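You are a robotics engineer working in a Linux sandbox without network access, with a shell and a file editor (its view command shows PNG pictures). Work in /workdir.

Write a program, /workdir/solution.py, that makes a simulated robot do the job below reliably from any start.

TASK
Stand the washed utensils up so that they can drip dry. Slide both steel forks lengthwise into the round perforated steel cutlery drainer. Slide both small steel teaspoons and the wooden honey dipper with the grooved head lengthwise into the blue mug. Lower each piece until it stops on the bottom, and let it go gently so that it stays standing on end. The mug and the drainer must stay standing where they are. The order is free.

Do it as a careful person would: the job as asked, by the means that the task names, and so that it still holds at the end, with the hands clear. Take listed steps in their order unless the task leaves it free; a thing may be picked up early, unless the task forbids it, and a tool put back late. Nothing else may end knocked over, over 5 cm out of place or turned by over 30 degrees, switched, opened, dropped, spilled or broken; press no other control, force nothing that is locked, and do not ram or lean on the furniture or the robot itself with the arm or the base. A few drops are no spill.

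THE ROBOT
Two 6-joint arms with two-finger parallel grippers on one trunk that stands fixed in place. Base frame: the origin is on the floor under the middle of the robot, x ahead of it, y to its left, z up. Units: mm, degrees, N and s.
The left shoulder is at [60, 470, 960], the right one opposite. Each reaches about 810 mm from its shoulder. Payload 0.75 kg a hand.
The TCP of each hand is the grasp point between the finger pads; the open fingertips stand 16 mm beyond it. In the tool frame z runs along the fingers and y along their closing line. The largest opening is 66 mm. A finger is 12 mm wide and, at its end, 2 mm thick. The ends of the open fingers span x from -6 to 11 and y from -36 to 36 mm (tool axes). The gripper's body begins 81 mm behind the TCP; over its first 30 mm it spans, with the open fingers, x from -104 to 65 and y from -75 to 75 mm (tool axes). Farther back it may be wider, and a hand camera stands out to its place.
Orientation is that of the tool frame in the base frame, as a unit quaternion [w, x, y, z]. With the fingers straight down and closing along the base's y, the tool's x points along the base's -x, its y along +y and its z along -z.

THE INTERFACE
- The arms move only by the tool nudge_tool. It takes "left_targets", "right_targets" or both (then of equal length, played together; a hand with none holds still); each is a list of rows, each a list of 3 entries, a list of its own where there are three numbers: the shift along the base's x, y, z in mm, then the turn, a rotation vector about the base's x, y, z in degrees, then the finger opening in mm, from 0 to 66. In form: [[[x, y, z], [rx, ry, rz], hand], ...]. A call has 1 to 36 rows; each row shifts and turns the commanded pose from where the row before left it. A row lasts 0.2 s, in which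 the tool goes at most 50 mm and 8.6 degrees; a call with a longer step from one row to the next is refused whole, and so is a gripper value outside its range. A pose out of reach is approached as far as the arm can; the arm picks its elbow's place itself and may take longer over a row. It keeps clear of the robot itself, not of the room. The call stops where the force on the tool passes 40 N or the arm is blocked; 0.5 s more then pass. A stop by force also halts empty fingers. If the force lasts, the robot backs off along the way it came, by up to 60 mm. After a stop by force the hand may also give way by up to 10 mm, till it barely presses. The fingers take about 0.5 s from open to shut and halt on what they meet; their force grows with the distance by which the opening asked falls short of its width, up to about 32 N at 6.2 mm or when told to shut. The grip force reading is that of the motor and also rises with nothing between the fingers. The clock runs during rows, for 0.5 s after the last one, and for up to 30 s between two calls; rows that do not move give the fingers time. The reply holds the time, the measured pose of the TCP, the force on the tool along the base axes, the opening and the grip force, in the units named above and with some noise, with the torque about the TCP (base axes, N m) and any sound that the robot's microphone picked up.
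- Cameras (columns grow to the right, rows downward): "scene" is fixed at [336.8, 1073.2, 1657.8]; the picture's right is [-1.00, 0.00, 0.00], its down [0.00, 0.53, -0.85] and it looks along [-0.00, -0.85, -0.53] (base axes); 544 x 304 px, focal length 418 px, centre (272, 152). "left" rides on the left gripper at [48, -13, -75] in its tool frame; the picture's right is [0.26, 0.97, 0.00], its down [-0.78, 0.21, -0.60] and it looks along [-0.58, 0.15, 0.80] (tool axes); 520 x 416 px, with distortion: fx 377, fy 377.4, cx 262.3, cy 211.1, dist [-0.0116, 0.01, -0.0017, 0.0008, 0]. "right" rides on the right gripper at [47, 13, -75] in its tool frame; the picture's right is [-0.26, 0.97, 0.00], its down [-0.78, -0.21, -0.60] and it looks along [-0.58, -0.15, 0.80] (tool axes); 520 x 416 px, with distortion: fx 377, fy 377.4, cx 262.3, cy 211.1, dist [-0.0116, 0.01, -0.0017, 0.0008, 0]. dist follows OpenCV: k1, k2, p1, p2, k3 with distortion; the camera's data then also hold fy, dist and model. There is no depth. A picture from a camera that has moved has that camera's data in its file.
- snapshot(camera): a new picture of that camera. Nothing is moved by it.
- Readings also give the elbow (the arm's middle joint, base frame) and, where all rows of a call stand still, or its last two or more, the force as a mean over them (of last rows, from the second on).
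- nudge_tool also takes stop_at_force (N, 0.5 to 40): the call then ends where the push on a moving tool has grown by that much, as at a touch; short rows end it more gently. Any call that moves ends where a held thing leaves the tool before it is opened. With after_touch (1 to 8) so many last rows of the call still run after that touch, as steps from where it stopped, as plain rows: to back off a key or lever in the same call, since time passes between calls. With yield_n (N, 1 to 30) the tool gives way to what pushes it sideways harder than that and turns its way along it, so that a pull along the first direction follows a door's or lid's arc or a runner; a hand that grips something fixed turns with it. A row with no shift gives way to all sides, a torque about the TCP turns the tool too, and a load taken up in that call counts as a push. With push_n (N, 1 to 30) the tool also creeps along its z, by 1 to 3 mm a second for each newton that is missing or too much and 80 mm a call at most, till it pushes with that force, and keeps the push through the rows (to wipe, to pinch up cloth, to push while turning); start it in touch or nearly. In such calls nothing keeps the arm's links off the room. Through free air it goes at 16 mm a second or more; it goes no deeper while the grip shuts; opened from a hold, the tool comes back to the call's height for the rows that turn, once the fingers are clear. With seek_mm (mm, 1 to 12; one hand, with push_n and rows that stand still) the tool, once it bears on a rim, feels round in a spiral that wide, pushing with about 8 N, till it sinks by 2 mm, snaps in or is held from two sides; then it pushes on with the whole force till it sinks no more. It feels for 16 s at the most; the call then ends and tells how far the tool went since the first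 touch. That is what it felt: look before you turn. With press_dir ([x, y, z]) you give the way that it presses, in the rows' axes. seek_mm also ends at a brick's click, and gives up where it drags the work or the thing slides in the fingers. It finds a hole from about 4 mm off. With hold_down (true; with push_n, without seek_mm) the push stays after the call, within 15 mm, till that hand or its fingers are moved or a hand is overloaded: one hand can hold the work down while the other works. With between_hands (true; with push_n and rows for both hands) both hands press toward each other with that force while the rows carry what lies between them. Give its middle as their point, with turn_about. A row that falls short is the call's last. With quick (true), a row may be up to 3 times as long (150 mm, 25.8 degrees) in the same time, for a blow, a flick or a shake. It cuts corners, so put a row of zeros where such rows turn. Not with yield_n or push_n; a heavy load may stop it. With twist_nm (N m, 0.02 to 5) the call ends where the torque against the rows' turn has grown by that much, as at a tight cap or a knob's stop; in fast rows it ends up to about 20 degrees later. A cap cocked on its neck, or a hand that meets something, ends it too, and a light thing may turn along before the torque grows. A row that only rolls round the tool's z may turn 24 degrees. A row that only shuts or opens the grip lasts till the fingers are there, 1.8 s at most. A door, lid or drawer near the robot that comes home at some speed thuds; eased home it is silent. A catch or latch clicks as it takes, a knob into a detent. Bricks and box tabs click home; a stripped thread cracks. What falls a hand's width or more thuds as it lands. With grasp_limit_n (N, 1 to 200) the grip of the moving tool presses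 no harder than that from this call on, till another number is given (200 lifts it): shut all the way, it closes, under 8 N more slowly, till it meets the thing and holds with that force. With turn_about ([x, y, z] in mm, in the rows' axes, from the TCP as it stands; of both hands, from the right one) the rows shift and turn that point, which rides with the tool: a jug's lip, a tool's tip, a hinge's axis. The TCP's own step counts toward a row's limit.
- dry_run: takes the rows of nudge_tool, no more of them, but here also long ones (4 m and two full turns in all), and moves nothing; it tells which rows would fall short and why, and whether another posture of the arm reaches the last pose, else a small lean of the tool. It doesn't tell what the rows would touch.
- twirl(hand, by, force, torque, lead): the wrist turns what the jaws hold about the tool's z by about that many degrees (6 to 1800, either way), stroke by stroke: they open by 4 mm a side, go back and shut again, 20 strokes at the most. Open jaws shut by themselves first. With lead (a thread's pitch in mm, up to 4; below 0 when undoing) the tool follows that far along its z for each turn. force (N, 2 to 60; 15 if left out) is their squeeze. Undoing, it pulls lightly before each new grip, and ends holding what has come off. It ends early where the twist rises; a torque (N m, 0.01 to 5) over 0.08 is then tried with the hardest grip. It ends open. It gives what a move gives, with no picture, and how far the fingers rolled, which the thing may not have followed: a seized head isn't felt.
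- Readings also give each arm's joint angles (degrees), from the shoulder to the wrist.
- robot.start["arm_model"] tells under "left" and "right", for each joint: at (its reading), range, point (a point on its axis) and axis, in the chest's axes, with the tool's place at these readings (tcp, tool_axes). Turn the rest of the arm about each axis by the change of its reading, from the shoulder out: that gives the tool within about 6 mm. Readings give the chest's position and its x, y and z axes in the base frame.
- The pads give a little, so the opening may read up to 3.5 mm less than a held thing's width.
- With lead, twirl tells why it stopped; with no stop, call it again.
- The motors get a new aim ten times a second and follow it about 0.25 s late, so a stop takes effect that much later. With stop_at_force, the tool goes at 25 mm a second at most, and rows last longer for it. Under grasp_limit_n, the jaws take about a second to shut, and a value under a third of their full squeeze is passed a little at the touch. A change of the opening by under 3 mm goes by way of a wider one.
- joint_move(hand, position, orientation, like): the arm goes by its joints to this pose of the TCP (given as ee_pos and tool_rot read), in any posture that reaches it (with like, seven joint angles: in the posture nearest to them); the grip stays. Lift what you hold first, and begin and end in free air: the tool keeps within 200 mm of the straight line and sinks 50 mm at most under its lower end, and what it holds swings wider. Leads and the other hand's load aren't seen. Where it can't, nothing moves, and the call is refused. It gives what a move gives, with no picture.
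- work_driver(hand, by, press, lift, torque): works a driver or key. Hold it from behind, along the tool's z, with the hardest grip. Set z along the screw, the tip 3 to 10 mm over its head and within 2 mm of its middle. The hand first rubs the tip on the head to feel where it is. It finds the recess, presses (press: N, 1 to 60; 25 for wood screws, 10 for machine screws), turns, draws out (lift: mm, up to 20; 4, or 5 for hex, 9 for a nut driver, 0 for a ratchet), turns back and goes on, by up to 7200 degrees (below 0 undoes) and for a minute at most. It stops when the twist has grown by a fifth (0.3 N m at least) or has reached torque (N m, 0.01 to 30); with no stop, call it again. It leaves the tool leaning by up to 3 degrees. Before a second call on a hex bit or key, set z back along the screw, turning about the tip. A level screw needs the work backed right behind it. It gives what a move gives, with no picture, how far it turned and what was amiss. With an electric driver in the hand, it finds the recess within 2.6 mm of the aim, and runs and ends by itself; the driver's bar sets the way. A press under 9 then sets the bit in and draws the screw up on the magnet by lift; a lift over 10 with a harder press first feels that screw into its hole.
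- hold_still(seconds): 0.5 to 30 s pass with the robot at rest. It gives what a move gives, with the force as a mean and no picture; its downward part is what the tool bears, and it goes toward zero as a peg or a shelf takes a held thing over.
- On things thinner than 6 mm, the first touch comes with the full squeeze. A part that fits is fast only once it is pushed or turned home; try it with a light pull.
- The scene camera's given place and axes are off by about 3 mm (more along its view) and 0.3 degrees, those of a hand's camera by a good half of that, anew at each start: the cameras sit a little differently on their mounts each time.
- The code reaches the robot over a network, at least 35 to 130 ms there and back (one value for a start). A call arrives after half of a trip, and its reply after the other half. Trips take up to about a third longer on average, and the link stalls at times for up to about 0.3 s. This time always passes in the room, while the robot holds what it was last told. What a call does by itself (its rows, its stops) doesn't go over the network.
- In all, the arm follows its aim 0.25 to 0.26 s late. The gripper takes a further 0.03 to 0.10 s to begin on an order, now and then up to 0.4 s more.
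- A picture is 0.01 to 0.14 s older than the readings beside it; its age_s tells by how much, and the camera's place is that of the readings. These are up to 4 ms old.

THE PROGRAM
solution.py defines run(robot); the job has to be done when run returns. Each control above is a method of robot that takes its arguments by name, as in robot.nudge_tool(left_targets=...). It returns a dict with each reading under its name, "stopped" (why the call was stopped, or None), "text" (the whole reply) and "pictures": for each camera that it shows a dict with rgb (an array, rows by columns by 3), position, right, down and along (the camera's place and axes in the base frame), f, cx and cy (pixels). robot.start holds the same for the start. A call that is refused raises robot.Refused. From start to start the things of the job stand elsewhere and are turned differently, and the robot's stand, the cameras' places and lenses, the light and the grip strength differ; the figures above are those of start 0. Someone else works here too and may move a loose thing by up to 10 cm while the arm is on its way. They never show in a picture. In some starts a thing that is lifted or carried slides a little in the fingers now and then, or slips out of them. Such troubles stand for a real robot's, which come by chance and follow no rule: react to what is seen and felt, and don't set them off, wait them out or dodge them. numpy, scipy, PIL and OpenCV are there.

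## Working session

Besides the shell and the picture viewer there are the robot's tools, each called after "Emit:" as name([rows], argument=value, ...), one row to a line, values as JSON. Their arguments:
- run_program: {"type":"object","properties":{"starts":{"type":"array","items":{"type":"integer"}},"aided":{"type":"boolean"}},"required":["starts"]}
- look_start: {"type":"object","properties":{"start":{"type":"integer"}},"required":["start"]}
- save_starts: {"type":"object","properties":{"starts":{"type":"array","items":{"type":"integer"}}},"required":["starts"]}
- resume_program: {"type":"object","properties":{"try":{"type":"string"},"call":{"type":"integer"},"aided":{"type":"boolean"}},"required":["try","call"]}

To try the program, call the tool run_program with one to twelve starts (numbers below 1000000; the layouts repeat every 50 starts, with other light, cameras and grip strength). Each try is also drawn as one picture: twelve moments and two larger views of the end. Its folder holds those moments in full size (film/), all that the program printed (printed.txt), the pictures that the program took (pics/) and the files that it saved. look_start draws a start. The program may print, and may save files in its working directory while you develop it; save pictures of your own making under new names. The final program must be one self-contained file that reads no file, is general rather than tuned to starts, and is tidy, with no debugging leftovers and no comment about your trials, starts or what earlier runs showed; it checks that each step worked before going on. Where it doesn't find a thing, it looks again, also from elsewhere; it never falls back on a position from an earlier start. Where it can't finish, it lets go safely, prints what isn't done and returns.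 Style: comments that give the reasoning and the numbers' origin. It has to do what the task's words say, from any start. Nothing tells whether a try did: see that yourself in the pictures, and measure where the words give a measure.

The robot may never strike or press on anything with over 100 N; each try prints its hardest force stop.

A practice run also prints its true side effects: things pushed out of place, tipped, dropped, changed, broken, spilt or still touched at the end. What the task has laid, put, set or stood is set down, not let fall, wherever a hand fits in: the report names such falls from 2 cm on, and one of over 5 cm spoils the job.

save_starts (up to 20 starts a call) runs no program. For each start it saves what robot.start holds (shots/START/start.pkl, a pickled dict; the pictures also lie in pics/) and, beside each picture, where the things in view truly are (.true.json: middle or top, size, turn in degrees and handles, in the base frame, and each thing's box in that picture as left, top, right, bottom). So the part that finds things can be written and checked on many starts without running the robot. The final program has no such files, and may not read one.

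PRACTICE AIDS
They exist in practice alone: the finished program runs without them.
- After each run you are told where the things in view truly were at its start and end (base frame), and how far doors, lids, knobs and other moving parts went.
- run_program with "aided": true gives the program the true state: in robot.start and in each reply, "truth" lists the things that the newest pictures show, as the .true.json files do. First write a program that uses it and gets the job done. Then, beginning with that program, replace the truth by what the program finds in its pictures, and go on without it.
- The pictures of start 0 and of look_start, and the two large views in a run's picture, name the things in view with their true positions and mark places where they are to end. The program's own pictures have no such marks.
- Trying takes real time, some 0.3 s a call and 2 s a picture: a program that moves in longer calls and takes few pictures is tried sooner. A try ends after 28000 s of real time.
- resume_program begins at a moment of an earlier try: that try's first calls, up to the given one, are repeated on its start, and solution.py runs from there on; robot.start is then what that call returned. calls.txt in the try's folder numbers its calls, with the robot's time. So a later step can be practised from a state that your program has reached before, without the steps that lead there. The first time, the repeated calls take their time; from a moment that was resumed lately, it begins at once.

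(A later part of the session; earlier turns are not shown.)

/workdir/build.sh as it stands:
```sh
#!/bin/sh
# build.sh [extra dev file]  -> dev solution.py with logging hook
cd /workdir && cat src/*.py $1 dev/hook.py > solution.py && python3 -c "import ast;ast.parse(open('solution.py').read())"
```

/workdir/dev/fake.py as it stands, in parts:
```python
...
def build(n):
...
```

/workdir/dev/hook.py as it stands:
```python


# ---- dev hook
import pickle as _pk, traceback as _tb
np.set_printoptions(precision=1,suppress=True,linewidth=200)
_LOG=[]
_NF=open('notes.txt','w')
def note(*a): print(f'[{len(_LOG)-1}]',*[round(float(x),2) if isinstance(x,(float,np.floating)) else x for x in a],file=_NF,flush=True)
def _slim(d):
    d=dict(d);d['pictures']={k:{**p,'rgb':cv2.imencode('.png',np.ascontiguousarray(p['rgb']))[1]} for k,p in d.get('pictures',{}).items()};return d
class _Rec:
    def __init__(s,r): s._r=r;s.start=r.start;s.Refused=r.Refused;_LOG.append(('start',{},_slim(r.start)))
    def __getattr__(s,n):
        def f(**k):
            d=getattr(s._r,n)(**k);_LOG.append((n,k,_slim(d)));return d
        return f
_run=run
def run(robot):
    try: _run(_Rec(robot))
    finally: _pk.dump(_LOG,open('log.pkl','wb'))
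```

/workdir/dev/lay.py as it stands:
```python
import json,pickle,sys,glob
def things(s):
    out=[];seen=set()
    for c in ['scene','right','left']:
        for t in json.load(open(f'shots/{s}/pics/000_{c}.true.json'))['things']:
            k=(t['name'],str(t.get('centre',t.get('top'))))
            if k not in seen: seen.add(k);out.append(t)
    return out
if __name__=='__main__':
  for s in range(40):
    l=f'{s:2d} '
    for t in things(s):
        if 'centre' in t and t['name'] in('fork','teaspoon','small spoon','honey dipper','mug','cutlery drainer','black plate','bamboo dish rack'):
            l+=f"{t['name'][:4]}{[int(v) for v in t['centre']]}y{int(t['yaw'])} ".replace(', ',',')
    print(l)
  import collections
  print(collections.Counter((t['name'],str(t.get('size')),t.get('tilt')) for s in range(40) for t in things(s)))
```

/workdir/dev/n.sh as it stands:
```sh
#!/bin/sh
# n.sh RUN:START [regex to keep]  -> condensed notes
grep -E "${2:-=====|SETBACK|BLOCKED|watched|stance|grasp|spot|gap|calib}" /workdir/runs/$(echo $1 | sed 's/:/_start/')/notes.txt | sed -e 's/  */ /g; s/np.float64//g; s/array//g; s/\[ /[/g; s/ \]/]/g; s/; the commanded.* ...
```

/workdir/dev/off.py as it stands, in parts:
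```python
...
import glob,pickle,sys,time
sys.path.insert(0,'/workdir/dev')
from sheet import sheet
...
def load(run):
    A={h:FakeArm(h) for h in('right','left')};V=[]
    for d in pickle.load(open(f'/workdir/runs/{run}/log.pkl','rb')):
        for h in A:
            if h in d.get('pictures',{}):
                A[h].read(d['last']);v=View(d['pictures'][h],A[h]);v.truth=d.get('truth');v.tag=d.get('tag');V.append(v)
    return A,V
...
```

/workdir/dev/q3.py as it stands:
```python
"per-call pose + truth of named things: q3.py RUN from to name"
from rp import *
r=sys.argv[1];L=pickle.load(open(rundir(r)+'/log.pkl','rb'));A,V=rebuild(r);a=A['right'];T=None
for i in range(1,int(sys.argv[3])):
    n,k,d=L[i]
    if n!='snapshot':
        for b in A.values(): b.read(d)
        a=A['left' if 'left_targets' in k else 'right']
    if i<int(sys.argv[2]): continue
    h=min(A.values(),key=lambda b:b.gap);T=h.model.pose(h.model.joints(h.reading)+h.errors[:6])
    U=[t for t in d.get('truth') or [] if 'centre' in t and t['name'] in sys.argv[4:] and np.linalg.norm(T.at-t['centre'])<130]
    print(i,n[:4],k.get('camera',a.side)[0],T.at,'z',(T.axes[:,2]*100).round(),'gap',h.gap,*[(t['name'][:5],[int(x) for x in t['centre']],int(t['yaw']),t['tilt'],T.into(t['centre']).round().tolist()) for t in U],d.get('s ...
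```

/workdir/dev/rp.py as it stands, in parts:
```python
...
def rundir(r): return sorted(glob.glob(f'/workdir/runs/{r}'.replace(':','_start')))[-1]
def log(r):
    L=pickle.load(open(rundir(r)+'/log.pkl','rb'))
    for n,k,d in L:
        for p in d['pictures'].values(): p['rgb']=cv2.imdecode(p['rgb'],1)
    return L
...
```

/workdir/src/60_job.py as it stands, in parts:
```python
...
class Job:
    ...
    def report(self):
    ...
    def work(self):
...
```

```bash
cd /workdir; timeout 570 sh -c 'while pgrep -f "dev/fake.p[y]" >/dev/null; do sleep 5; done'; cat /tmp/f0.txt /tmp/f1.txt | grep -v spot; python3 dev/fs.py
```

```text
0 lean[9,12,12,12,12] wall[26,31,35,35,35] apart[483,491,497,508,508] clear[9,11,11,25,25] room[15,18,34,42,47] cost[0,0,0,1,4] gx[20,20,20,28,28] yaw[0,20,40,80,80] rcost[19,41,59,77,119] steep[2,3,3,3,3] off[-138,-134,-112,-88,-72] nw[2,2,2,2,2] hid[0,0,8,17,17]
1 lean[9,9,12,12,19] wall[18,18,22,28,31] apart[2,6,8,10,14] clear[5,8,14,14,19] room[11,17,25,36,47] cost[1,1,2,4,7] gx[20,20,20,28,28] yaw[0,0,0,42,80] rcost[19,19,24,32,83] steep[0,2,2,3,3] off[-168,-152,-122,-104,-92] nw[2,2,2,2,2] hid[0,0,4,8,17]
2 lean[9,9,12,15,23] wall[6,7,11,12,17] apart[460,462,484,496,501] clear[9,10,13,14,15] room[9,14,23,31,40] cost[0,0,0,3,6] gx[14,14,14,14,14] yaw[0,0,0,60,80] rcost[15,26,46,66,89] steep[1,1,2,3,4] off[-118,-96,-52,-4,12] nw[2,2,2,2,2] hid[0,0,0,0,0]
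3 lean[9,12,15,15,23] wall[5,7,7,10,15] apart[1,6,7,8,11] clear[3,9,14,18,18] room[9,16,25,39,45] cost[1,1,2,5,14] gx[14,14,14,14,20] yaw[0,0,0,24,160] rcost[15,16,27,47,91] steep[0,0,2,2,3] off[-120,-88,-40,-14,16] nw[2,2,2,2,2] hid[0,0,0,0,0]
4 lean[9,9,9,9,12] wall[6,6,7,7,10] apart[-3,1,4,7,8] clear[3,6,12,18,23] room[8,14,29,42,50] cost[0,1,2,7,11] gx[22,22,22,30,30] yaw[0,0,0,260,260] rcost[18,19,22,92,221] steep[0,1,1,1,2] off[-126,-104,-57,-28,-20] nw[2,2,2,2,2] hid[0,0,0,0,8]
```

```bash
cd /workdir; pgrep -f "dev/fake.p[y]"; ls -l /tmp/fake*.pkl; ./build.sh; timeout 300 python3 - <<'E'
import sys;sys.path.insert(0,'/workdir/dev')
from fake import *
NOTES.clear();J=build(39);J.work();J.report()
for a in NOTES:
    if a[0] in('stance','SETBACK'): print(*map(f,a))
E
```

```text
8723
8724
-rw-r--r-- 1 agent agent 337932 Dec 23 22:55 /tmp/fake0.pkl
-rw-r--r-- 1 agent agent  27430 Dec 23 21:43 /tmp/fake20.pkl
-rw-r--r-- 1 agent agent 340055 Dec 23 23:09 /tmp/fake25.pkl
-rw-r--r-- 1 agent agent  13952 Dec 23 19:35 /tmp/fake33.pkl
-rw-r--r-- 1 agent agent  13948 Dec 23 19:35 /tmp/fake6.pkl
All five pieces were stood up.
stance -1 12 150 0 9 [-19   6   0] 26 508 11 30 2.3
stance 1 96 210 0 9 [ 12 -16   0] 26 469 11 23 2.2
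stance 1 60 210 0 9 [  0 -20   0] 26 482 11 44 1.6
stance 1 60 210 0 9 [  0 -20   0] 26 482 11 44 1.2
stance -1 0 180 0 9 [-22   0   0] 29 9 12 45 1.7
stance 1 60 60 0 12 [-6 10  0] 18 14 13 27 2.2
stance 1 60 60 0 12 [-6 10  0] 18 14 13 27 1.8
stance 1 60 60 0 12 [-6 10  0] 18 14 13 27 1.3
stance -1 -36 0 0 9 [10 -7  0] 12 471 13 31 0.99
stance 1 -96 60 8 15 [7 0 0] 7.4 462 12 30 3.1
stance 1 -96 60 8 15 [7 0 0] 7.4 462 12 30 2.5
stance 1 -96 60 8 15 [7 0 0] 7.4 462 12 30 2.2
stance -1 -48 270 -16 15 [-9  2  0] 7.4 2.7 11 25 6.7
stance 1 -96 300 -16 19 [2 9 0] 14 3.8 11 21 8
stance -1 -48 270 -16 15 [-9  2  0] 7.4 2.7 11 25 6.4
stance -1 -48 270 -16 15 [-9  2  0] 7.4 2.7 11 25 5.5
stance -1 -12 60 0 9 [8 9 0] 6.8 0.98 16 26 4.5
stance 1 132 120 0 9 [ -4 -12   0] 6.5 -1.6 11 13 7.9
stance 1 132 120 0 9 [ -4 -12   0] 6.5 -1.6 11 13 7.5
stance 1 132 120 0 9 [ -4 -12   0] 6.5 -1.6 11 13 6.8
```

Emit:
run_program(starts=[40,41,42,43,44,45,46,48,49,20,23,29], aided=true)

```text
start 40: the program ran to its end; ended at 862 s after 416 calls; force stops 0; side effects: none; picture: runs/023_start40/film.png
truly, at the start (base frame, mm): fork middle [351.0, -289.0, 911.0], turned 94.0 degrees; fork middle [401.0, -216.0, 911.0], turned -87.0 degrees; teaspoon middle [363.0, 117.0, 907.0], turned -159.0 degrees; small spoon middle [409.0, 234.0, 902.0], turned 0.0 degrees; honey dipper middle [469.0, -228.0, 909.0], turned 0.0 degrees; mug middle [370.0, -13.0, 947.0], turned -158.0 degrees; black plate middle [519.0, 21.0, 1168.0], turned -80.0 degrees; drinking glass middle [555.0, -53.0, 1034.0], turned -89.0 degrees; drinking glass middle [591.0, 113.0, 1034.0], turned -10.0 degrees; cutlery drainer middle [610.0, -179.0, 967.0], turned -72.0 degrees; deep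 bowl middle [620.0, 38.0, 1158.0], turned -77.0 degrees; drinking glass middle [623.0, -41.0, 1034.0], turned -69.0 degrees; bamboo dish rack middle [651.0, 44.0, 1021.0], turned -80.0 degrees; dish cloth middle [617.0, -314.0, 910.0], its own corners [[516.0, -270.0, 903.0], [524.0, -368.0, 912.0], [714.0, -330.0, 919.0], [712.0, -284.0, 903.0]], 39% lying open; drinking glass middle [692.0, -29.0, 1034.0], turned -51.0 degrees; utensil pot middle [709.0, -138.0, 963.0], turned -90.0 degrees
truly, at the end (base frame, mm): fork middle [568.0, -187.0, 999.0], turned 11.0 degrees; fork middle [618.0, -223.0, 1000.0], turned 89.0 degrees; teaspoon middle [413.0, -4.0, 974.0], turned -167.0 degrees; mug top [387.0, -6.0, 907.0], turned -158.0 degrees; small spoon middle [374.0, -31.0, 973.0], turned -29.0 degrees; honey dipper middle [396.0, 21.0, 985.0], turned -88.0 degrees; black plate middle [519.0, 21.0, 1168.0], turned -80.0 degrees; dish cloth middle [617.0, -314.0, 910.0], its own corners [[516.0, -270.0, 903.0], [524.0, -368.0, 912.0], [714.0, -330.0, 919.0], [712.0, -284.0, 903.0]], 39% lying open; mug middle [370.0, -13.0, 947.0], turned -158.0 degrees; cutlery drainer middle [610.0, -179.0, 967.0], turned -72.0 degrees
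truly, parts that move: tap spout turns from -15 (shut) to 50 (open) degrees: 0 at the start, 0 to 0 on the way, 0 at the end; pan cupboard door turns from 0 (shut) to 92 (open) degrees: 0 at the start, 0 to 0 on the way, 0 at the end
A fork was set down in the drainer, but does not show plainly there.
All five pieces were stood up.

start 41: the program ran to its end; ended at 916 s after 402 calls; force stops 0; side effects: none; picture: runs/023_start41/film.png
truly, at the start (base frame, mm): fork middle [329.0, -329.0, 911.0], turned 82.0 degrees; cutlery drainer top [610.0, -178.0, 903.0], turned -90.0 degrees; fork middle [405.0, -280.0, 911.0], turned -90.0 degrees; teaspoon middle [335.0, 127.0, 907.0], turned -115.0 degrees; small spoon middle [409.0, 234.0, 902.0], turned 0.0 degrees; honey dipper middle [469.0, -228.0, 909.0], turned 0.0 degrees; mug middle [374.0, -27.0, 947.0], turned 92.0 degrees; black plate middle [519.0, 21.0, 1168.0], turned -80.0 degrees; drinking glass middle [555.0, -53.0, 1034.0], turned -89.0 degrees; cutlery drainer middle [610.0, -179.0, 967.0], turned -72.0 degrees; drinking glass middle [591.0, 113.0, 1034.0], turned -10.0 degrees; dish cloth middle [617.0, -314.0, 910.0], its own corners [[516.0, -270.0, 903.0], [524.0, -367.0, 912.0], [714.0, -330.0, 919.0], [712.0, -284.0, 903.0]], 39% lying open; deep bowl middle [620.0, 38.0, 1158.0], turned -77.0 degrees; drinking glass middle [623.0, -41.0, 1034.0], turned -69.0 degrees; nylon fork middle [700.0, -164.0, 998.0], turned -21.0 degrees; bamboo dish rack middle [651.0, 44.0, 1021.0], turned -80.0 degrees
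truly, at the end (base frame, mm): fork middle [566.0, -178.0, 1000.0], turned 0.0 degrees; fork middle [625.0, -223.0, 1001.0], turned 101.0 degrees; teaspoon middle [400.0, -39.0, 974.0], turned -152.0 degrees; mug top [375.0, -45.0, 907.0], turned 92.0 degrees; small spoon middle [366.0, -72.0, 975.0], turned 14.0 degrees; honey dipper middle [357.0, -22.0, 985.0], turned -63.0 degrees; black plate middle [519.0, 21.0, 1168.0], turned -80.0 degrees; dish cloth middle [617.0, -314.0, 910.0], its own corners [[516.0, -270.0, 903.0], [524.0, -367.0, 912.0], [714.0, -330.0, 919.0], [712.0, -284.0, 903.0]], 39% lying open; mug middle [374.0, -27.0, 947.0], turned 92.0 degrees; cutlery drainer middle [610.0, -179.0, 967.0], turned -72.0 degrees; deep bowl middle [620.0, 38.0, 1158.0], turned -77.0 degrees
A fork was set down in the drainer, but does not show plainly there.
All five pieces were stood up.

start 42: the program ran to its end; ended at 850 s after 400 calls; force stops 0; side effects: none; picture: runs/023_start42/film.png
truly, at the start (base frame, mm): fork middle [343.0, -289.0, 911.0], turned 79.0 degrees; fork middle [414.0, -282.0, 911.0], turned 96.0 degrees; teaspoon middle [327.0, 202.0, 907.0], turned -87.0 degrees; small spoon middle [409.0, 234.0, 902.0], turned 0.0 degrees; honey dipper middle [469.0, -228.0, 909.0], turned 0.0 degrees; mug middle [352.0, -21.0, 947.0], turned -104.0 degrees; black plate middle [519.0, 21.0, 1168.0], turned -80.0 degrees; drinking glass middle [555.0, -53.0, 1034.0], turned -89.0 degrees; cutlery drainer middle [572.0, -194.0, 967.0], turned 76.0 degrees; drinking glass middle [591.0, 113.0, 1034.0], turned -10.0 degrees; drinking glass middle [623.0, -41.0, 1034.0], turned -69.0 degrees; deep bowl middle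 [620.0, 38.0, 1158.0], turned -77.0 degrees; bamboo dish rack middle [651.0, 44.0, 1021.0], turned -80.0 degrees; dish cloth middle [617.0, -314.0, 910.0], its own corners [[516.0, -270.0, 903.0], [524.0, -368.0, 912.0], [714.0, -330.0, 919.0], [712.0, -284.0, 903.0]], 39% lying open; nylon fork middle [699.0, -164.0, 998.0], turned -21.0 degrees; flowered plate middle [667.0, 47.0, 1183.0], turned -77.0 degrees
truly, at the end (base frame, mm): fork middle [584.0, -190.0, 984.0], turned 162.0 degrees; fork middle [538.0, -215.0, 997.0], turned 11.0 degrees; teaspoon middle [377.0, 12.0, 974.0], turned -160.0 degrees; mug top [356.0, -4.0, 907.0], turned -104.0 degrees; small spoon middle [356.0, -30.0, 972.0], turned -8.0 degrees; honey dipper middle [350.0, 24.0, 984.0], turned -65.0 degrees; black plate middle [519.0, 21.0, 1168.0], turned -80.0 degrees; cutlery drainer middle [572.0, -194.0, 967.0], turned 76.0 degrees; dish cloth middle [617.0, -314.0, 910.0], its own corners [[516.0, -270.0, 903.0], [524.0, -368.0, 912.0], [714.0, -330.0, 919.0], [712.0, -284.0, 903.0]], 39% lying open; mug middle [352.0, -21.0, 947.0], turned -104.0 degrees
A fork was set down in the drainer, but does not show plainly there.
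All five pieces were stood up.

start 43: the program ran to its end; ended at 806 s after 369 calls; force stops 0; side effects: none; picture: runs/023_start43/film.png
truly, at the start (base frame, mm): fork middle [345.0, -230.0, 911.0], turned -90.0 degrees; fork middle [398.0, -203.0, 911.0], turned -87.0 degrees; teaspoon middle [329.0, 199.0, 907.0], turned 83.0 degrees; small spoon middle [409.0, 284.0, 902.0], turned 0.0 degrees; honey dipper middle [469.0, -178.0, 909.0], turned 0.0 degrees; mug middle [341.0, -28.0, 947.0], turned -95.0 degrees; black plate middle [519.0, 71.0, 1168.0], turned -80.0 degrees; drinking glass middle [555.0, -3.0, 1034.0], turned -89.0 degrees; cutlery drainer middle [610.0, -129.0, 967.0], turned -72.0 degrees; dish cloth middle [617.0, -264.0, 910.0], its own corners [[516.0, -220.0, 903.0], [524.0, -317.0, 912.0], [714.0, -280.0, 919.0], [712.0, -234.0, 903.0]], 39% lying open; drinking glass middle [591.0, 163.0, 1034.0], turned -10.0 degrees; deep bowl middle [620.0, 88.0, 1158.0], turned -77.0 degrees; drinking glass middle [623.0, 9.0, 1034.0], turned -69.0 degrees; nylon fork middle [700.0, -114.0, 998.0], turned -21.0 degrees; bamboo dish rack middle [651.0, 94.0, 1021.0], turned -80.0 degrees; flowered plate middle [667.0, 97.0, 1183.0], turned -77.0 degrees
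truly, at the end (base frame, mm): fork middle [616.0, -120.0, 983.0], turned -106.0 degrees; fork middle [602.0, -90.0, 999.0], turned -109.0 degrees; teaspoon middle [353.0, -33.0, 973.0], turned 114.0 degrees; mug top [343.0, -10.0, 907.0], turned -95.0 degrees; small spoon middle [346.0, -20.0, 962.0], turned 2.0 degrees; honey dipper middle [314.0, -7.0, 985.0], turned -30.0 degrees; black plate middle [519.0, 71.0, 1168.0], turned -80.0 degrees; drinking glass middle [591.0, 163.0, 1034.0], turned -10.0 degrees; deep bowl middle [620.0, 88.0, 1158.0], turned -77.0 degrees; mug middle [341.0, -28.0, 947.0], turned -95.0 degrees; dish cloth middle [617.0, -264.0, 910.0], its own corners [[516.0, -220.0, 903.0], [524.0, -317.0, 912.0], [714.0, -280.0, 919.0], [712.0, -234.0, 903.0]], 39% lying open
truly, parts that move: tap spout turns from -15 (shut) to 50 (open) degrees: 0 at the start, 0 to 0 on the way, 0 at the end
A teaspoon was set down in the mug, but does not show plainly there.
All five pieces were stood up.

start 44: the simulator could not run this start; take another

start 45: the program ran to its end; ended at 1218 s after 615 calls; force stops 0; side effects: teaspoon on the floor; picture: runs/023_start45/film.png
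truly, at the start (base frame, mm): fork middle [330.0, -293.0, 911.0], turned -88.0 degrees; fork middle [382.0, -321.0, 911.0], turned 90.0 degrees; teaspoon middle [368.0, 5.0, 907.0], turned 162.0 degrees; mug top [393.0, -123.0, 907.0], turned 178.0 degrees; small spoon middle [409.0, 184.0, 902.0], turned 0.0 degrees; honey dipper middle [469.0, -278.0, 909.0], turned 0.0 degrees; mug middle [375.0, -122.0, 947.0], turned 178.0 degrees; cutlery drainer middle [585.0, -236.0, 967.0], turned 6.0 degrees; drinking glass middle [555.0, -103.0, 1034.0], turned -89.0 degrees; black plate middle [519.0, -29.0, 1168.0], turned -80.0 degrees; dish cloth middle [617.0, -364.0, 910.0], its own corners [[516.0, -320.0, 903.0], [524.0, -417.0, 912.0], [714.0, -380.0, 919.0], [712.0, -334.0, 903.0]], 39% lying open; drinking glass middle [623.0, -91.0, 1034.0], turned -69.0 degrees; deep bowl middle [620.0, -12.0, 1158.0], turned -77.0 degrees; utensil pot middle [709.0, -188.0, 963.0], turned -90.0 degrees; drinking glass middle [692.0, -78.0, 1034.0], turned -51.0 degrees; bamboo dish rack middle [651.0, -6.0, 1021.0], turned -80.0 degrees
truly, at the end (base frame, mm): fork middle [548.0, -262.0, 1000.0], turned 35.0 degrees; fork middle [549.0, -221.0, 997.0], turned -14.0 degrees; small spoon middle [391.0, -150.0, 973.0], turned 3.0 degrees; honey dipper middle [380.0, -97.0, 985.0], turned -39.0 degrees; mug middle [375.0, -122.0, 947.0], turned 178.0 degrees; cutlery drainer middle [585.0, -236.0, 967.0], turned 6.0 degrees; dish cloth middle [617.0, -364.0, 910.0], its own corners [[516.0, -320.0, 903.0], [524.0, -417.0, 912.0], [714.0, -380.0, 919.0], [712.0, -334.0, 903.0]], 39% lying open; drinking glass middle [555.0, -103.0, 1034.0], turned -89.0 degrees; black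 plate middle [519.0, -29.0, 1168.0], turned -80.0 degrees; drinking glass middle [591.0, 63.0, 1034.0], turned -10.0 degrees
truly, parts that move: pan cupboard door turns from 0 (shut) to 92 (open) degrees: 0 at the start, 0 to 0 on the way, -0 at the end
Setback: the fork is no longer where it was seen.
Setback: the fingers shut to 0 mm on a handle of 5 mm.
Setback: the teaspoon is no longer where it was seen.
Not done: a teaspoon is not standing in the mug.
A fork was set down in the drainer, but does not show plainly there.

start 46: the program ran to its end; ended at 806 s after 382 calls; force stops 0; side effects: none; picture: runs/023_start46/film.png
truly, at the start (base frame, mm): fork middle [337.0, -286.0, 911.0], turned -74.0 degrees; fork middle [427.0, -346.0, 911.0], turned -89.0 degrees; teaspoon middle [323.0, 201.0, 907.0], turned 89.0 degrees; small spoon middle [409.0, 184.0, 902.0], turned 0.0 degrees; honey dipper middle [469.0, -278.0, 909.0], turned 0.0 degrees; mug middle [392.0, -96.0, 947.0], turned 88.0 degrees; black plate middle [519.0, -29.0, 1168.0], turned -80.0 degrees; drinking glass middle [555.0, -103.0, 1034.0], turned -89.0 degrees; drinking glass middle [591.0, 63.0, 1034.0], turned -10.0 degrees; cutlery drainer middle [610.0, -229.0, 967.0], turned -72.0 degrees; drinking glass middle [623.0, -91.0, 1034.0], turned -69.0 degrees; dish cloth middle [617.0, -364.0, 910.0], its own corners [[516.0, -320.0, 903.0], [524.0, -418.0, 912.0], [714.0, -380.0, 919.0], [712.0, -334.0, 903.0]], 39% lying open; bamboo dish rack middle [651.0, -6.0, 1021.0], turned -80.0 degrees; drinking glass middle [692.0, -79.0, 1034.0], turned -51.0 degrees; utensil pot middle [709.0, -188.0, 963.0], turned -90.0 degrees
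truly, at the end (base frame, mm): fork middle [582.0, -260.0, 999.0], turned 48.0 degrees; fork middle [644.0, -251.0, 999.0], turned 129.0 degrees; teaspoon middle [417.0, -128.0, 975.0], turned 144.0 degrees; small spoon middle [396.0, -123.0, 963.0], turned -10.0 degrees; honey dipper middle [363.0, -105.0, 985.0], turned 12.0 degrees; mug middle [392.0, -95.0, 947.0], turned 89.0 degrees; dish cloth middle [616.0, -364.0, 910.0], its own corners [[516.0, -320.0, 903.0], [524.0, -418.0, 912.0], [714.0, -380.0, 919.0], [712.0, -334.0, 903.0]], 39% lying open; drinking glass middle [555.0, -103.0, 1034.0], turned -89.0 degrees; cutlery drainer middle [610.0, -229.0, 967.0], turned -72.0 degrees; black plate middle [519.0, -29.0, 1168.0], turned -80.0 degrees
truly, parts that move: pan cupboard door turns from 0 (shut) to 92 (open) degrees: 0 at the start, 0 to 0 on the way, 0 at the end
A fork was set down in the drainer, but does not show plainly there.
All five pieces were stood up.

start 48: the program ran to its end; ended at 888 s after 413 calls; force stops 0; side effects: none; picture: runs/023_start48/film.png
truly, at the start (base frame, mm): fork middle [345.0, -330.0, 911.0], turned -90.0 degrees; fork middle [414.0, -304.0, 911.0], turned -88.0 degrees; teaspoon middle [312.0, 114.0, 907.0], turned 91.0 degrees; small spoon middle [409.0, 184.0, 902.0], turned 0.0 degrees; honey dipper middle [469.0, -278.0, 909.0], turned 0.0 degrees; mug middle [390.0, -128.0, 947.0], turned -88.0 degrees; black plate middle [519.0, -29.0, 1168.0], turned -80.0 degrees; drinking glass middle [555.0, -103.0, 1034.0], turned -89.0 degrees; cutlery drainer middle [610.0, -229.0, 967.0], turned -72.0 degrees; drinking glass middle [623.0, -91.0, 1034.0], turned -69.0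 degrees; dish cloth middle [617.0, -364.0, 910.0], its own corners [[516.0, -320.0, 903.0], [524.0, -418.0, 912.0], [714.0, -380.0, 919.0], [712.0, -334.0, 903.0]], 39% lying open; deep bowl middle [620.0, -12.0, 1158.0], turned -77.0 degrees; nylon fork middle [699.0, -214.0, 998.0], turned -21.0 degrees
truly, at the end (base frame, mm): fork middle [572.0, -255.0, 1001.0], turned 35.0 degrees; fork middle [599.0, -269.0, 999.0], turned 74.0 degrees; teaspoon middle [373.0, -126.0, 971.0], turned 48.0 degrees; small spoon middle [388.0, -138.0, 973.0], turned -2.0 degrees; honey dipper middle [396.0, -81.0, 985.0], turned -88.0 degrees; mug middle [390.0, -128.0, 947.0], turned -88.0 degrees; dish cloth middle [617.0, -364.0, 910.0], its own corners [[516.0, -320.0, 903.0], [524.0, -418.0, 912.0], [714.0, -380.0, 919.0], [712.0, -334.0, 903.0]], 39% lying open; drinking glass middle [555.0, -103.0, 1034.0], turned -89.0 degrees; cutlery drainer middle [610.0, -229.0, 967.0], turned -72.0 degrees; drinking glass middle [591.0, 63.0, 1034.0], turned -10.0 degrees; black plate middle [519.0, -29.0, 1168.0], turned -80.0 degrees
truly, parts that move: pan cupboard door turns from 0 (shut) to 92 (open) degrees: 0 at the start, 0 to 0 on the way, 0 at the end
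A fork was set down in the drainer, but does not show plainly there.
All five pieces were stood up.

start 49: the simulator could not run this start; take another

start 20: the simulator could not run this start; take another

start 23: the program ran to its end; ended at 1132 s after 552 calls; force stops 0; side effects: none; picture: runs/023_start23/film.png
truly, at the start (base frame, mm): fork middle [295.0, -280.0, 911.0], turned -90.0 degrees; fork middle [355.0, -280.0, 911.0], turned -90.0 degrees; teaspoon middle [361.0, 62.0, 907.0], turned -105.0 degrees; small spoon middle [359.0, 234.0, 902.0], turned 0.0 degrees; honey dipper middle [419.0, -228.0, 909.0], turned 0.0 degrees; mug middle [332.0, -109.0, 947.0], turned -1.0 degrees; cutlery drainer middle [532.0, -190.0, 967.0], turned -175.0 degrees; drinking glass middle [505.0, -53.0, 1034.0], turned -89.0 degrees; black plate middle [469.0, 21.0, 1168.0], turned -80.0 degrees; dish cloth middle [567.0, -314.0, 910.0], its own corners [[466.0, -270.0, 903.0], [474.0, -368.0, 912.0], [664.0, -330.0, 919.0], [662.0, -284.0, 903.0]], 39% lying open; drinking glass middle [573.0, -41.0, 1034.0], turned -69.0 degrees; nylon fork middle [649.0, -164.0, 998.0], turned -21.0 degrees; deep nylon spoon middle [687.0, -148.0, 1021.0], turned -61.0 degrees; deep bowl middle [570.0, 38.0, 1158.0], turned -77.0 degrees; utensil pot middle [659.0, -138.0, 963.0], turned -90.0 degrees; drinking glass middle [642.0, -29.0, 1034.0], turned -51.0 degrees
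truly, at the end (base frame, mm): fork middle [506.0, -228.0, 1000.0], turned 47.0 degrees; fork middle [565.0, -175.0, 997.0], turned -142.0 degrees; teaspoon middle [340.0, -112.0, 974.0], turned 152.0 degrees; small spoon middle [311.0, -137.0, 973.0], turned -4.0 degrees; honey dipper middle [301.0, -83.0, 985.0], turned -3.0 degrees; drinking glass middle [541.0, 113.0, 1034.0], turned -10.0 degrees; mug middle [332.0, -109.0, 947.0], turned -1.0 degrees; black plate middle [469.0, 21.0, 1168.0], turned -80.0 degrees; cutlery drainer middle [532.0, -190.0, 967.0], turned -175.0 degrees; dish cloth middle [567.0, -314.0, 910.0], its own corners [[466.0, -270.0, 903.0], [474.0, -368.0, 912.0], [664.0, -330.0, 919.0], [662.0, -284.0, 903.0]], 39% lying open; deep bowl middle [570.0, 38.0, 1158.0], turned -77.0 degrees; drinking glass middle [505.0, -53.0, 1034.0], turned -89.0 degrees; tap spout middle [649.0, -656.0, 1189.0], turned to 0.0 degrees (shut -15.0, open 50.0); nylon fork middle [649.0, -164.0, 998.0], turned -21.0 degrees; flowered plate middle [617.0, 47.0, 1183.0], turned -77.0 degrees
truly, parts that move: tap spout turns from -15 (shut) to 50 (open) degrees: 0 at the start, 0 to 0 on the way, 0 at the end
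Setback: the fork is no longer where it was seen.
Setback: the fingers shut to 0 mm on a handle of 5 mm.
All five pieces were stood up.

start 29: the program ran to its end; ended at 785 s after 350 calls; force stops 0; side effects: none; picture: runs/023_start29/film.png
truly, at the start (base frame, mm): fork middle [310.0, -295.0, 911.0], turned -92.0 degrees; fork middle [355.0, -280.0, 911.0], turned -90.0 degrees; teaspoon middle [281.0, 191.0, 907.0], turned -107.0 degrees; small spoon middle [359.0, 234.0, 902.0], turned 0.0 degrees; honey dipper middle [419.0, -228.0, 909.0], turned 0.0 degrees; black plate middle [469.0, 21.0, 1168.0], turned -80.0 degrees; mug middle [334.0, -98.0, 947.0], turned 175.0 degrees; drinking glass middle [505.0, -53.0, 1034.0], turned -89.0 degrees; drinking glass middle [541.0, 113.0, 1034.0], turned -10.0 degrees; deep bowl middle [570.0, 38.0, 1158.0], turned -77.0 degrees; drinking glass middle [573.0, -41.0, 1034.0], turned -69.0 degrees; bamboo dish rack middle [601.0, 44.0, 1021.0], turned -80.0 degrees; flowered plate middle [617.0, 47.0, 1183.0], turned -77.0 degrees; cutlery drainer middle [560.0, -179.0, 967.0], turned -72.0 degrees; drinking glass middle [642.0, -28.0, 1034.0], turned -51.0 degrees; dish cloth middle [567.0, -314.0, 910.0], its own corners [[466.0, -270.0, 903.0], [474.0, -367.0, 912.0], [664.0, -330.0, 919.0], [662.0, -284.0, 903.0]], 39% lying open
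truly, at the end (base frame, mm): fork middle [520.0, -198.0, 1000.0], turned 21.0 degrees; fork middle [566.0, -152.0, 992.0], turned -86.0 degrees; teaspoon middle [370.0, -107.0, 970.0], turned 133.0 degrees; small spoon middle [352.0, -126.0, 972.0], turned 4.0 degrees; honey dipper middle [330.0, -80.0, 985.0], turned -27.0 degrees; black plate middle [469.0, 21.0, 1168.0], turned -80.0 degrees; dish cloth middle [567.0, -314.0, 910.0], its own corners [[466.0, -270.0, 903.0], [474.0, -367.0, 912.0], [664.0, -330.0, 919.0], [662.0, -284.0, 903.0]], 39% lying open; mug middle [334.0, -98.0, 947.0], turned 175.0 degrees; cutlery drainer middle [560.0, -179.0, 967.0], turned -72.0 degrees; deep bowl middle [570.0, 38.0, 1158.0], turned -77.0 degrees; drinking glass middle [505.0, -53.0, 1034.0], turned -89.0 degrees; tap spout middle [649.0, -656.0, 1189.0], turned to 0.0 degrees (shut -15.0, open 50.0); flowered plate middle [617.0, 47.0, 1183.0], turned -77.0 degrees
truly, parts that move: tap spout turns from -15 (shut) to 50 (open) degrees: 0 at the start, 0 to 0 on the way, 0 at the end
All five pieces were stood up.
```

```bash
cd /workdir; df -h /workdir /tmp | cat; du -sh runs; free -m; ls runs | grep 023; cat /tmp/f0.txt /tmp/f1.txt | grep -v spot; python3 dev/fs.py; cd dev; ./n.sh 023:45 '=====|sink|SETBACK|gap|BLOCK|grasp|refit|found|spot|tap' 260 | sed -n '1p;20,70p'; python3 ev.py 023_start45 | cut -c1-150
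```

```text
Filesystem      Size  Used Avail Use% Mounted on
/dev/vda        252G  6.0G   76G   8% /
/dev/vda        252G  6.0G   76G   8% /
4.4G	runs
               total        used        free      shared  buff/cache   available
Mem:            3984         391        3289          13         536        3593
Swap:              0           0           0
023_start20
023_start23
023_start29
023_start40
023_start41
023_start42
023_start43
023_start44
023_start45
023_start46
023_start48
023_start49
0 lean[9,9,12,12,12] wall[26,26,35,35,35] apart[478,487,497,508,508] clear[9,11,11,12,20] room[17,23,35,42,47] cost[0,0,0,1,4] gx[20,20,20,28,28] yaw[0,20,40,80,80] rcost[19,41,59,77,119] steep[2,2,3,3,3] off[-138,-134,-112,-86,-70] nw[2,2,2,2,2] hid[0,0,8,17,17]
1 lean[9,9,12,12,19] wall[18,18,22,28,31] apart[2,6,8,10,14] clear[5,8,14,14,20] room[11,17,26,37,47] cost[1,1,2,4,7] gx[20,20,20,28,28] yaw[0,0,0,42,80] rcost[19,19,24,32,83] steep[0,2,2,3,3] off[-168,-152,-124,-104,-92] nw[2,2,2,2,2] hid[0,0,4,8,26]
2 lean[9,9,12,15,23] wall[6,7,11,12,17] apart[460,462,484,494,501] clear[9,10,13,14,15] room[9,14,23,30,40] cost[0,0,0,3,6] gx[14,14,14,14,14] yaw[0,0,0,60,80] rcost[15,26,46,66,89] steep[1,1,2,3,4] off[-118,-96,-52,-4,12] nw[2,2,2,2,2] hid[0,0,0,0,0]
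3 lean[9,12,15,15,23] wall[5,7,7,10,18] apart[1,6,7,8,11] clear[3,9,14,18,18] room[9,16,25,39,45] cost[1,1,2,5,13] gx[14,14,14,14,20] yaw[0,0,0,24,160] rcost[15,16,27,47,91] steep[0,0,2,2,3] off[-120,-88,-40,-14,16] nw[2,2,2,2,2] hid[0,0,0,0,0]
4 lean[9,9,9,12,12] wall[6,6,7,10,10] apart[-4,1,4,8,8] clear[3,6,12,18,23] room[8,14,29,42,50] cost[0,1,2,8,11] gx[22,22,22,30,30] yaw[0,0,0,260,260] rcost[18,19,22,92,221] steep[0,1,1,1,2] off[-126,-104,-57,-28,-20] nw[2,2,2,2,2] hid[0,0,0,0,8]
[39] found [('fork', (0.46), ([335.4, -293.5, 906.9])), ('teaspoon', (0.5), ([411.9, 184. , 902.7])), ('honey dipper', (0.47), ([473.9, -277.8, 909.2])), ('fork', (0.43), ([387.8, -321.4, 906.3])), ('teaspoon', (0.32), ([371.9, 5.2, 907.2]))]
[191] sink [11.7 8.9 6. 4.1 3.9 3.8] [-0.3 0.4 3.8] 4.63
[201] ===== teaspoon left [411.6 184.2 903.] 0.5
[210] grasp teaspoon 14 -5 0 13.59 1.58
[213] refit 0.4 [1.5 -0.9 0.]
[215] refit 0.36 [-0.2 0.5 0.]
[223] sink [11. 8.7 6.2 3.6 0.7 -1. -1.1 -1.1] [-1. -0.1 -1.1] 5.45
[227] gap 8.4 8.7
[256] sink [10.6 8.7 5.3 3.6 1.7 -0.6 -1.5 -1.7] [-0.9 0. -1.7] 5.25
[268] ===== teaspoon left [371.6 5.2 907.6] 0.32
[268] grasp teaspoon none
[268] grasp teaspoon 81.2 0 0 31.03 0.16
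[270] refit 0.34 [0.1 -1.1 0.]
[272] refit 0.31 [-0.5 0.5 0.]
[280] sink [10.9 9.4 5.7 4.7 2.6 -0.9 -1. -1.] [-0.8 -0.7 -1.] 5.62
[283] gap 0.0 4.55
[283] SETBACK the fingers shut to 0 mm on a handle of 5 mm 0.0
[324] found [('honey dipper', (0.5), ([474.1, -277.7, 908.7])), ('teaspoon', (0.25), ([376.9, 13.1, 906.7]))]
[324] ===== honey dipper right [474.1 -277.7 908.7] 0.5
[331] grasp honey dipper none
[331] grasp honey dipper 91.64 0 12 15.83 0.87
[333] refit 0.33 [-0.2 -0.1 0.]
[335] refit 0.4 [0. 1.2 0.]
[341] sink [9.3 8.3 6.1 3.4 2.9 3.] [0.8 1.1 3.] 6.22
[349] tap 1.1 [-0.3 0.6 1.9]
[354] tap 0.83 [-0.4 0.8 0.9]
[355] gap 6.5 7.4
[355] spot [-44.9 -39.8 0.] 1.5
[365] sink [11.6 9.3 6.6 4.4 2. 0.2 -0.2 -0.4] [0.7 0.2 -0.4] 5.48
[370] grasp honey dipper 22 0 0 25.8 0.0
[372] refit 0.42 [0.6 -2.9 0.5]
[374] refit 0.34 [-0.3 0. 0.]
[383] sink [12.5 9.8 8.1 6.1 3.3 0.2 -1. -1.1 -1.1] [0.1 0.6 -1.1] 6.38
[387] gap 6.7 7.4
[415] sink [12.1 10.1 7. 4.6 2.5 2.4 2.2] [-1.6 1. 2.2] 5.11
[425] ===== teaspoon right [376.9 13.1 906.7] 0.25
[425] grasp teaspoon none
[425] grasp teaspoon 70.0 0 -8 29.34 3.23
[427] refit 0.23 [-2.3 2.8 0.]
[429] refit 0.22 [0.1 0.1 0.]
[434] sink [14.4 10.7 4.5 4.3 4.3] [-0.5 -0.5 4.3] -0.06
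[440] tap 0.91 [-0.4 -0.4 3.7]
[444] tap 0.56 [-0.2 -0.3 3.1]
[445] gap 4.6 4.96
[445] spot [-44.4 7.4 0.] 10.36
[456] sink [11.7 10.8 9.9 7.6 4.4 2.1 -0.4 -0.6 -0.7] [-0.5 -0.8 -0.7] 7.65
[459] grasp teaspoon 14 0 -4 15.35 3.95
[461] refit 0.03 [-6.3 -8.6 -0.4]
[461] SETBACK the teaspoon is no longer where it was seen 29.8
[500] found []
[538] found []
[576] found []
023_start45
   46 64.3 MOVED fork 64 [ 432. -281.  911.] 87.0 0 hands [144, 701]
   283 603.7 MOVED teaspoon 8 [369.   7. 915.] 153.0 92 hands [494, 12]
   284 605.7 MOVED teaspoon 9 [371.  13. 908.] 149.0 35 hands [503, 16]
   356 740.8 MOVED honey dipper 31 [ 469. -277.  940.] 0.0 86 hands [17, 695]
   357 743.2 MOVED honey dipper 62 [ 423. -318.  941.] -1.0 87 hands [16, 723]
   358 745.0 MOVED honey dipper 21 [ 422. -318.  920.] 0.0 86 hands [17, 730]
   360 747.4 MOVED honey dipper 5 [ 423. -318.  915.] 0.0 86 hands [16, 732]
   362 749.7 MOVED honey dipper 4 [ 423. -317.  911.] 0.0 86 hands [17, 732]
   417 854.6 in hand honey dipper [-60.2  -5.2   5.6] -> [-56.5  -5.2   8.1] gap 10.7
   446 910.7 MOVED teaspoon 29 [371.  12. 943.] 157.0 84 hands [9, 424]
   447 912.7 MOVED teaspoon 46 [326.  17. 936.] 157.0 84 hands [9, 418]
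   448 914.3 MOVED teaspoon 14 [326.  17. 922.] 157.0 84 hands [10, 426]
   451 917.8 MOVED teaspoon 4 [327.  18. 918.] 157.0 83 hands [9, 428]
   453 920.1 MOVED teaspoon 5 [326.  17. 913.] 157.0 83 hands [9, 431]
   458 926.7 MOVED teaspoon 999 [751. 565.  50.] 153.0 54 hands [1115, 1234]
   459 928.6 MOVED teaspoon 144 [842. 669.   8.] 36.0 33 hands [1272, 1329]
```

```bash
cd /workdir/dev; python3 q3.py 023:45 279 285 teaspoon; python3 q3.py 023:45 443 459 teaspoon; python3 - <<'E'
from rp import *
L=pickle.load(open(rundir('023:45')+'/log.pkl','rb'))
for i in range(455,460): print(i,L[i][1]['right_targets'][0],L[i][2]['t'],L[i][2]['right_contact_force'],[ (t['centre']) for t in L[i][2]['truth'] if t['name']=='teaspoon'], L[i][2]['text'][-200:].replace('\n',' | ') if i==458 else '')
E
python3 rp.py 023:45 3 0.8 270 272 427 429 461 463
```

```text
279 nudg l [360.    8.3 914.7] z [   0.    0. -100.] gap 29.6 ('teasp', [368, 5, 907], 162, 0, [9.0, 1.0, 8.0]) 
280 nudg l [359.9   8.  914.7] z [   1.   -0. -100.] gap 30.2 ('teasp', [368, 5, 907], 162, 0, [9.0, 0.0, 8.0]) 
281 nudg l [359.9   8.1 914.8] z [   1.   -0. -100.] gap 30.2 ('teasp', [368, 5, 907], 162, 0, [9.0, 0.0, 8.0]) 
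282 nudg l [359.8   8.1 914.8] z [   1.   -0. -100.] gap 30.0 ('teasp', [368, 5, 907], 162, 0, [9.0, 0.0, 8.0]) 
283 nudg l [359.6   7.9 914.8] z [   1.   -0. -100.] gap 0.0 ('teasp', [369, 7, 915], 153, 92, [9.0, -2.0, -0.0]) 
284 nudg l [359.8   8.1 914.8] z [   1.   -0. -100.] gap 23.9 ('teasp', [371, 13, 908], 149, 35, [9.0, -8.0, 7.0]) 
443 nudg r [372.9  13.3 917.8] z [  8.  12. -99.] gap 9.0 ('teasp', [372, 13, 907], 146, 18, [-1.0, 2.0, 11.0]) 
444 nudg r [372.8  13.2 917.8] z [  8.  12. -99.] gap 8.8 ('teasp', [372, 13, 907], 146, 18, [-1.0, 2.0, 11.0]) 
445 nudg r [372.8  13.2 917.9] z [  8.  12. -99.] gap 4.6 ('teasp', [371, 12, 907], 150, 21, [-1.0, 4.0, 10.0]) 
446 nudg r [373.5  14.5 949.8] z [  9.  12. -99.] gap 1.9 ('teasp', [371, 12, 943], 157, 84, [-1.0, 4.0, 6.0]) 
447 nudg r [328.   19.5 942.6] z [  8.  12. -99.] gap 1.9 ('teasp', [326, 17, 936], 157, 84, [-0.0, 4.0, 6.0]) 
448 nudg r [328.3  19.3 929.5] z [  9.  12. -99.] gap 1.9 ('teasp', [326, 17, 922], 157, 84, [-1.0, 4.0, 7.0]) 
449 nudg r [328.4  19.9 928.6] z [  9.  12. -99.] gap 1.9 ('teasp', [326, 17, 922], 157, 84, [-1.0, 5.0, 6.0]) 
450 nudg r [328.5  20.4 927.8] z [  9.  12. -99.] gap 1.9 ('teasp', [327, 18, 921], 157, 83, [-0.0, 4.0, 6.0]) 
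451 nudg r [328.3  20.3 925.5] z [  9.  13. -99.] gap 1.9 ('teasp', [327, 18, 918], 157, 83, [0.0, 4.0, 7.0]) 
452 nudg r [327.7  19.8 922.3] z [  9.  12. -99.] gap 1.9 ('teasp', [326, 17, 915], 157, 83, [-0.0, 4.0, 7.0]) 
453 nudg r [327.6  19.5 919.9] z [  9.  12. -99.] gap 1.9 ('teasp', [326, 17, 913], 157, 83, [-0.0, 4.0, 6.0]) 
454 nudg r [327.7  19.4 917.4] z [  9.  13. -99.] gap 1.9 ('teasp', [326, 17, 911], 157, 83, [-0.0, 4.0, 6.0]) 
455 nudg r [327.9  19.7 917.3] z [  9.  13. -99.] gap 1.9 ('teasp', [326, 17, 910], 157, 83, [-0.0, 4.0, 7.0]) 
456 nudg r [327.9  19.9 917.2] z [  9.  13. -99.] gap 1.9 ('teasp', [326, 17, 910], 157, 83, [-0.0, 5.0, 7.0]) 
457 nudg r [327.8  19.8 917.3] z [  9.  13. -99.] gap 1.9 ('teasp', [326, 17, 910], 157, 83, [-0.0, 4.0, 7.0]) 
458 nudg r [327.6  19.6 919.5] z [  9.  13. -99.] gap 29.8 
455 [[-0.01465309125467229, -0.05603002755950115, -2.4936185410535927], [-0.001532844496974755, -0.0022479668222399433, -0.013872492374082017], 0.0] 922.5 [6.7, 9.9, 12.4] [[326.0, 17.0, 910.0]] 
456 [[-0.014306440099744577, -0.055895488738951116, -2.493405408751869], [-0.0015703933278450074, -0.002318654858684522, -0.01376268783933416], 0.0] 923.7 [7.2, 11.7, 15.2] [[326.0, 17.0, 910.0]] 
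457 [[0, 0, 4.76225087982391], [0, 0, 0], 0.0] 925.1 [-3.6, -6.4, 1.7] [[326.0, 17.0, 910.0]] 
458 [[0, 0, 0], [0, 0, 0], 30.0] 926.7 [2.4, 4.6, 8.1] [[751.0, 565.0, 50.0]] 9.9, 1163.2] | right joints allow a turn about the tool's z of: [250.0, -90.0] | chest position: [-0.0, 0.1, 960.0] | chest axes: [[1.0, 0.0, 0.0001], [0.0, 1.0, 0.0], [-0.0001, 0.0, 1.0]] | heard: thud, thud
459 [[1.5612660026411618, 2.960056537116678, 31.05657783340166], [1.8436373012649259, -0.8928653187199352, -0.01586894719683135], 30.0] 928.6 [-13.2, -21.9, -6.2] [[842.0, 669.0, 8.0]] 
```

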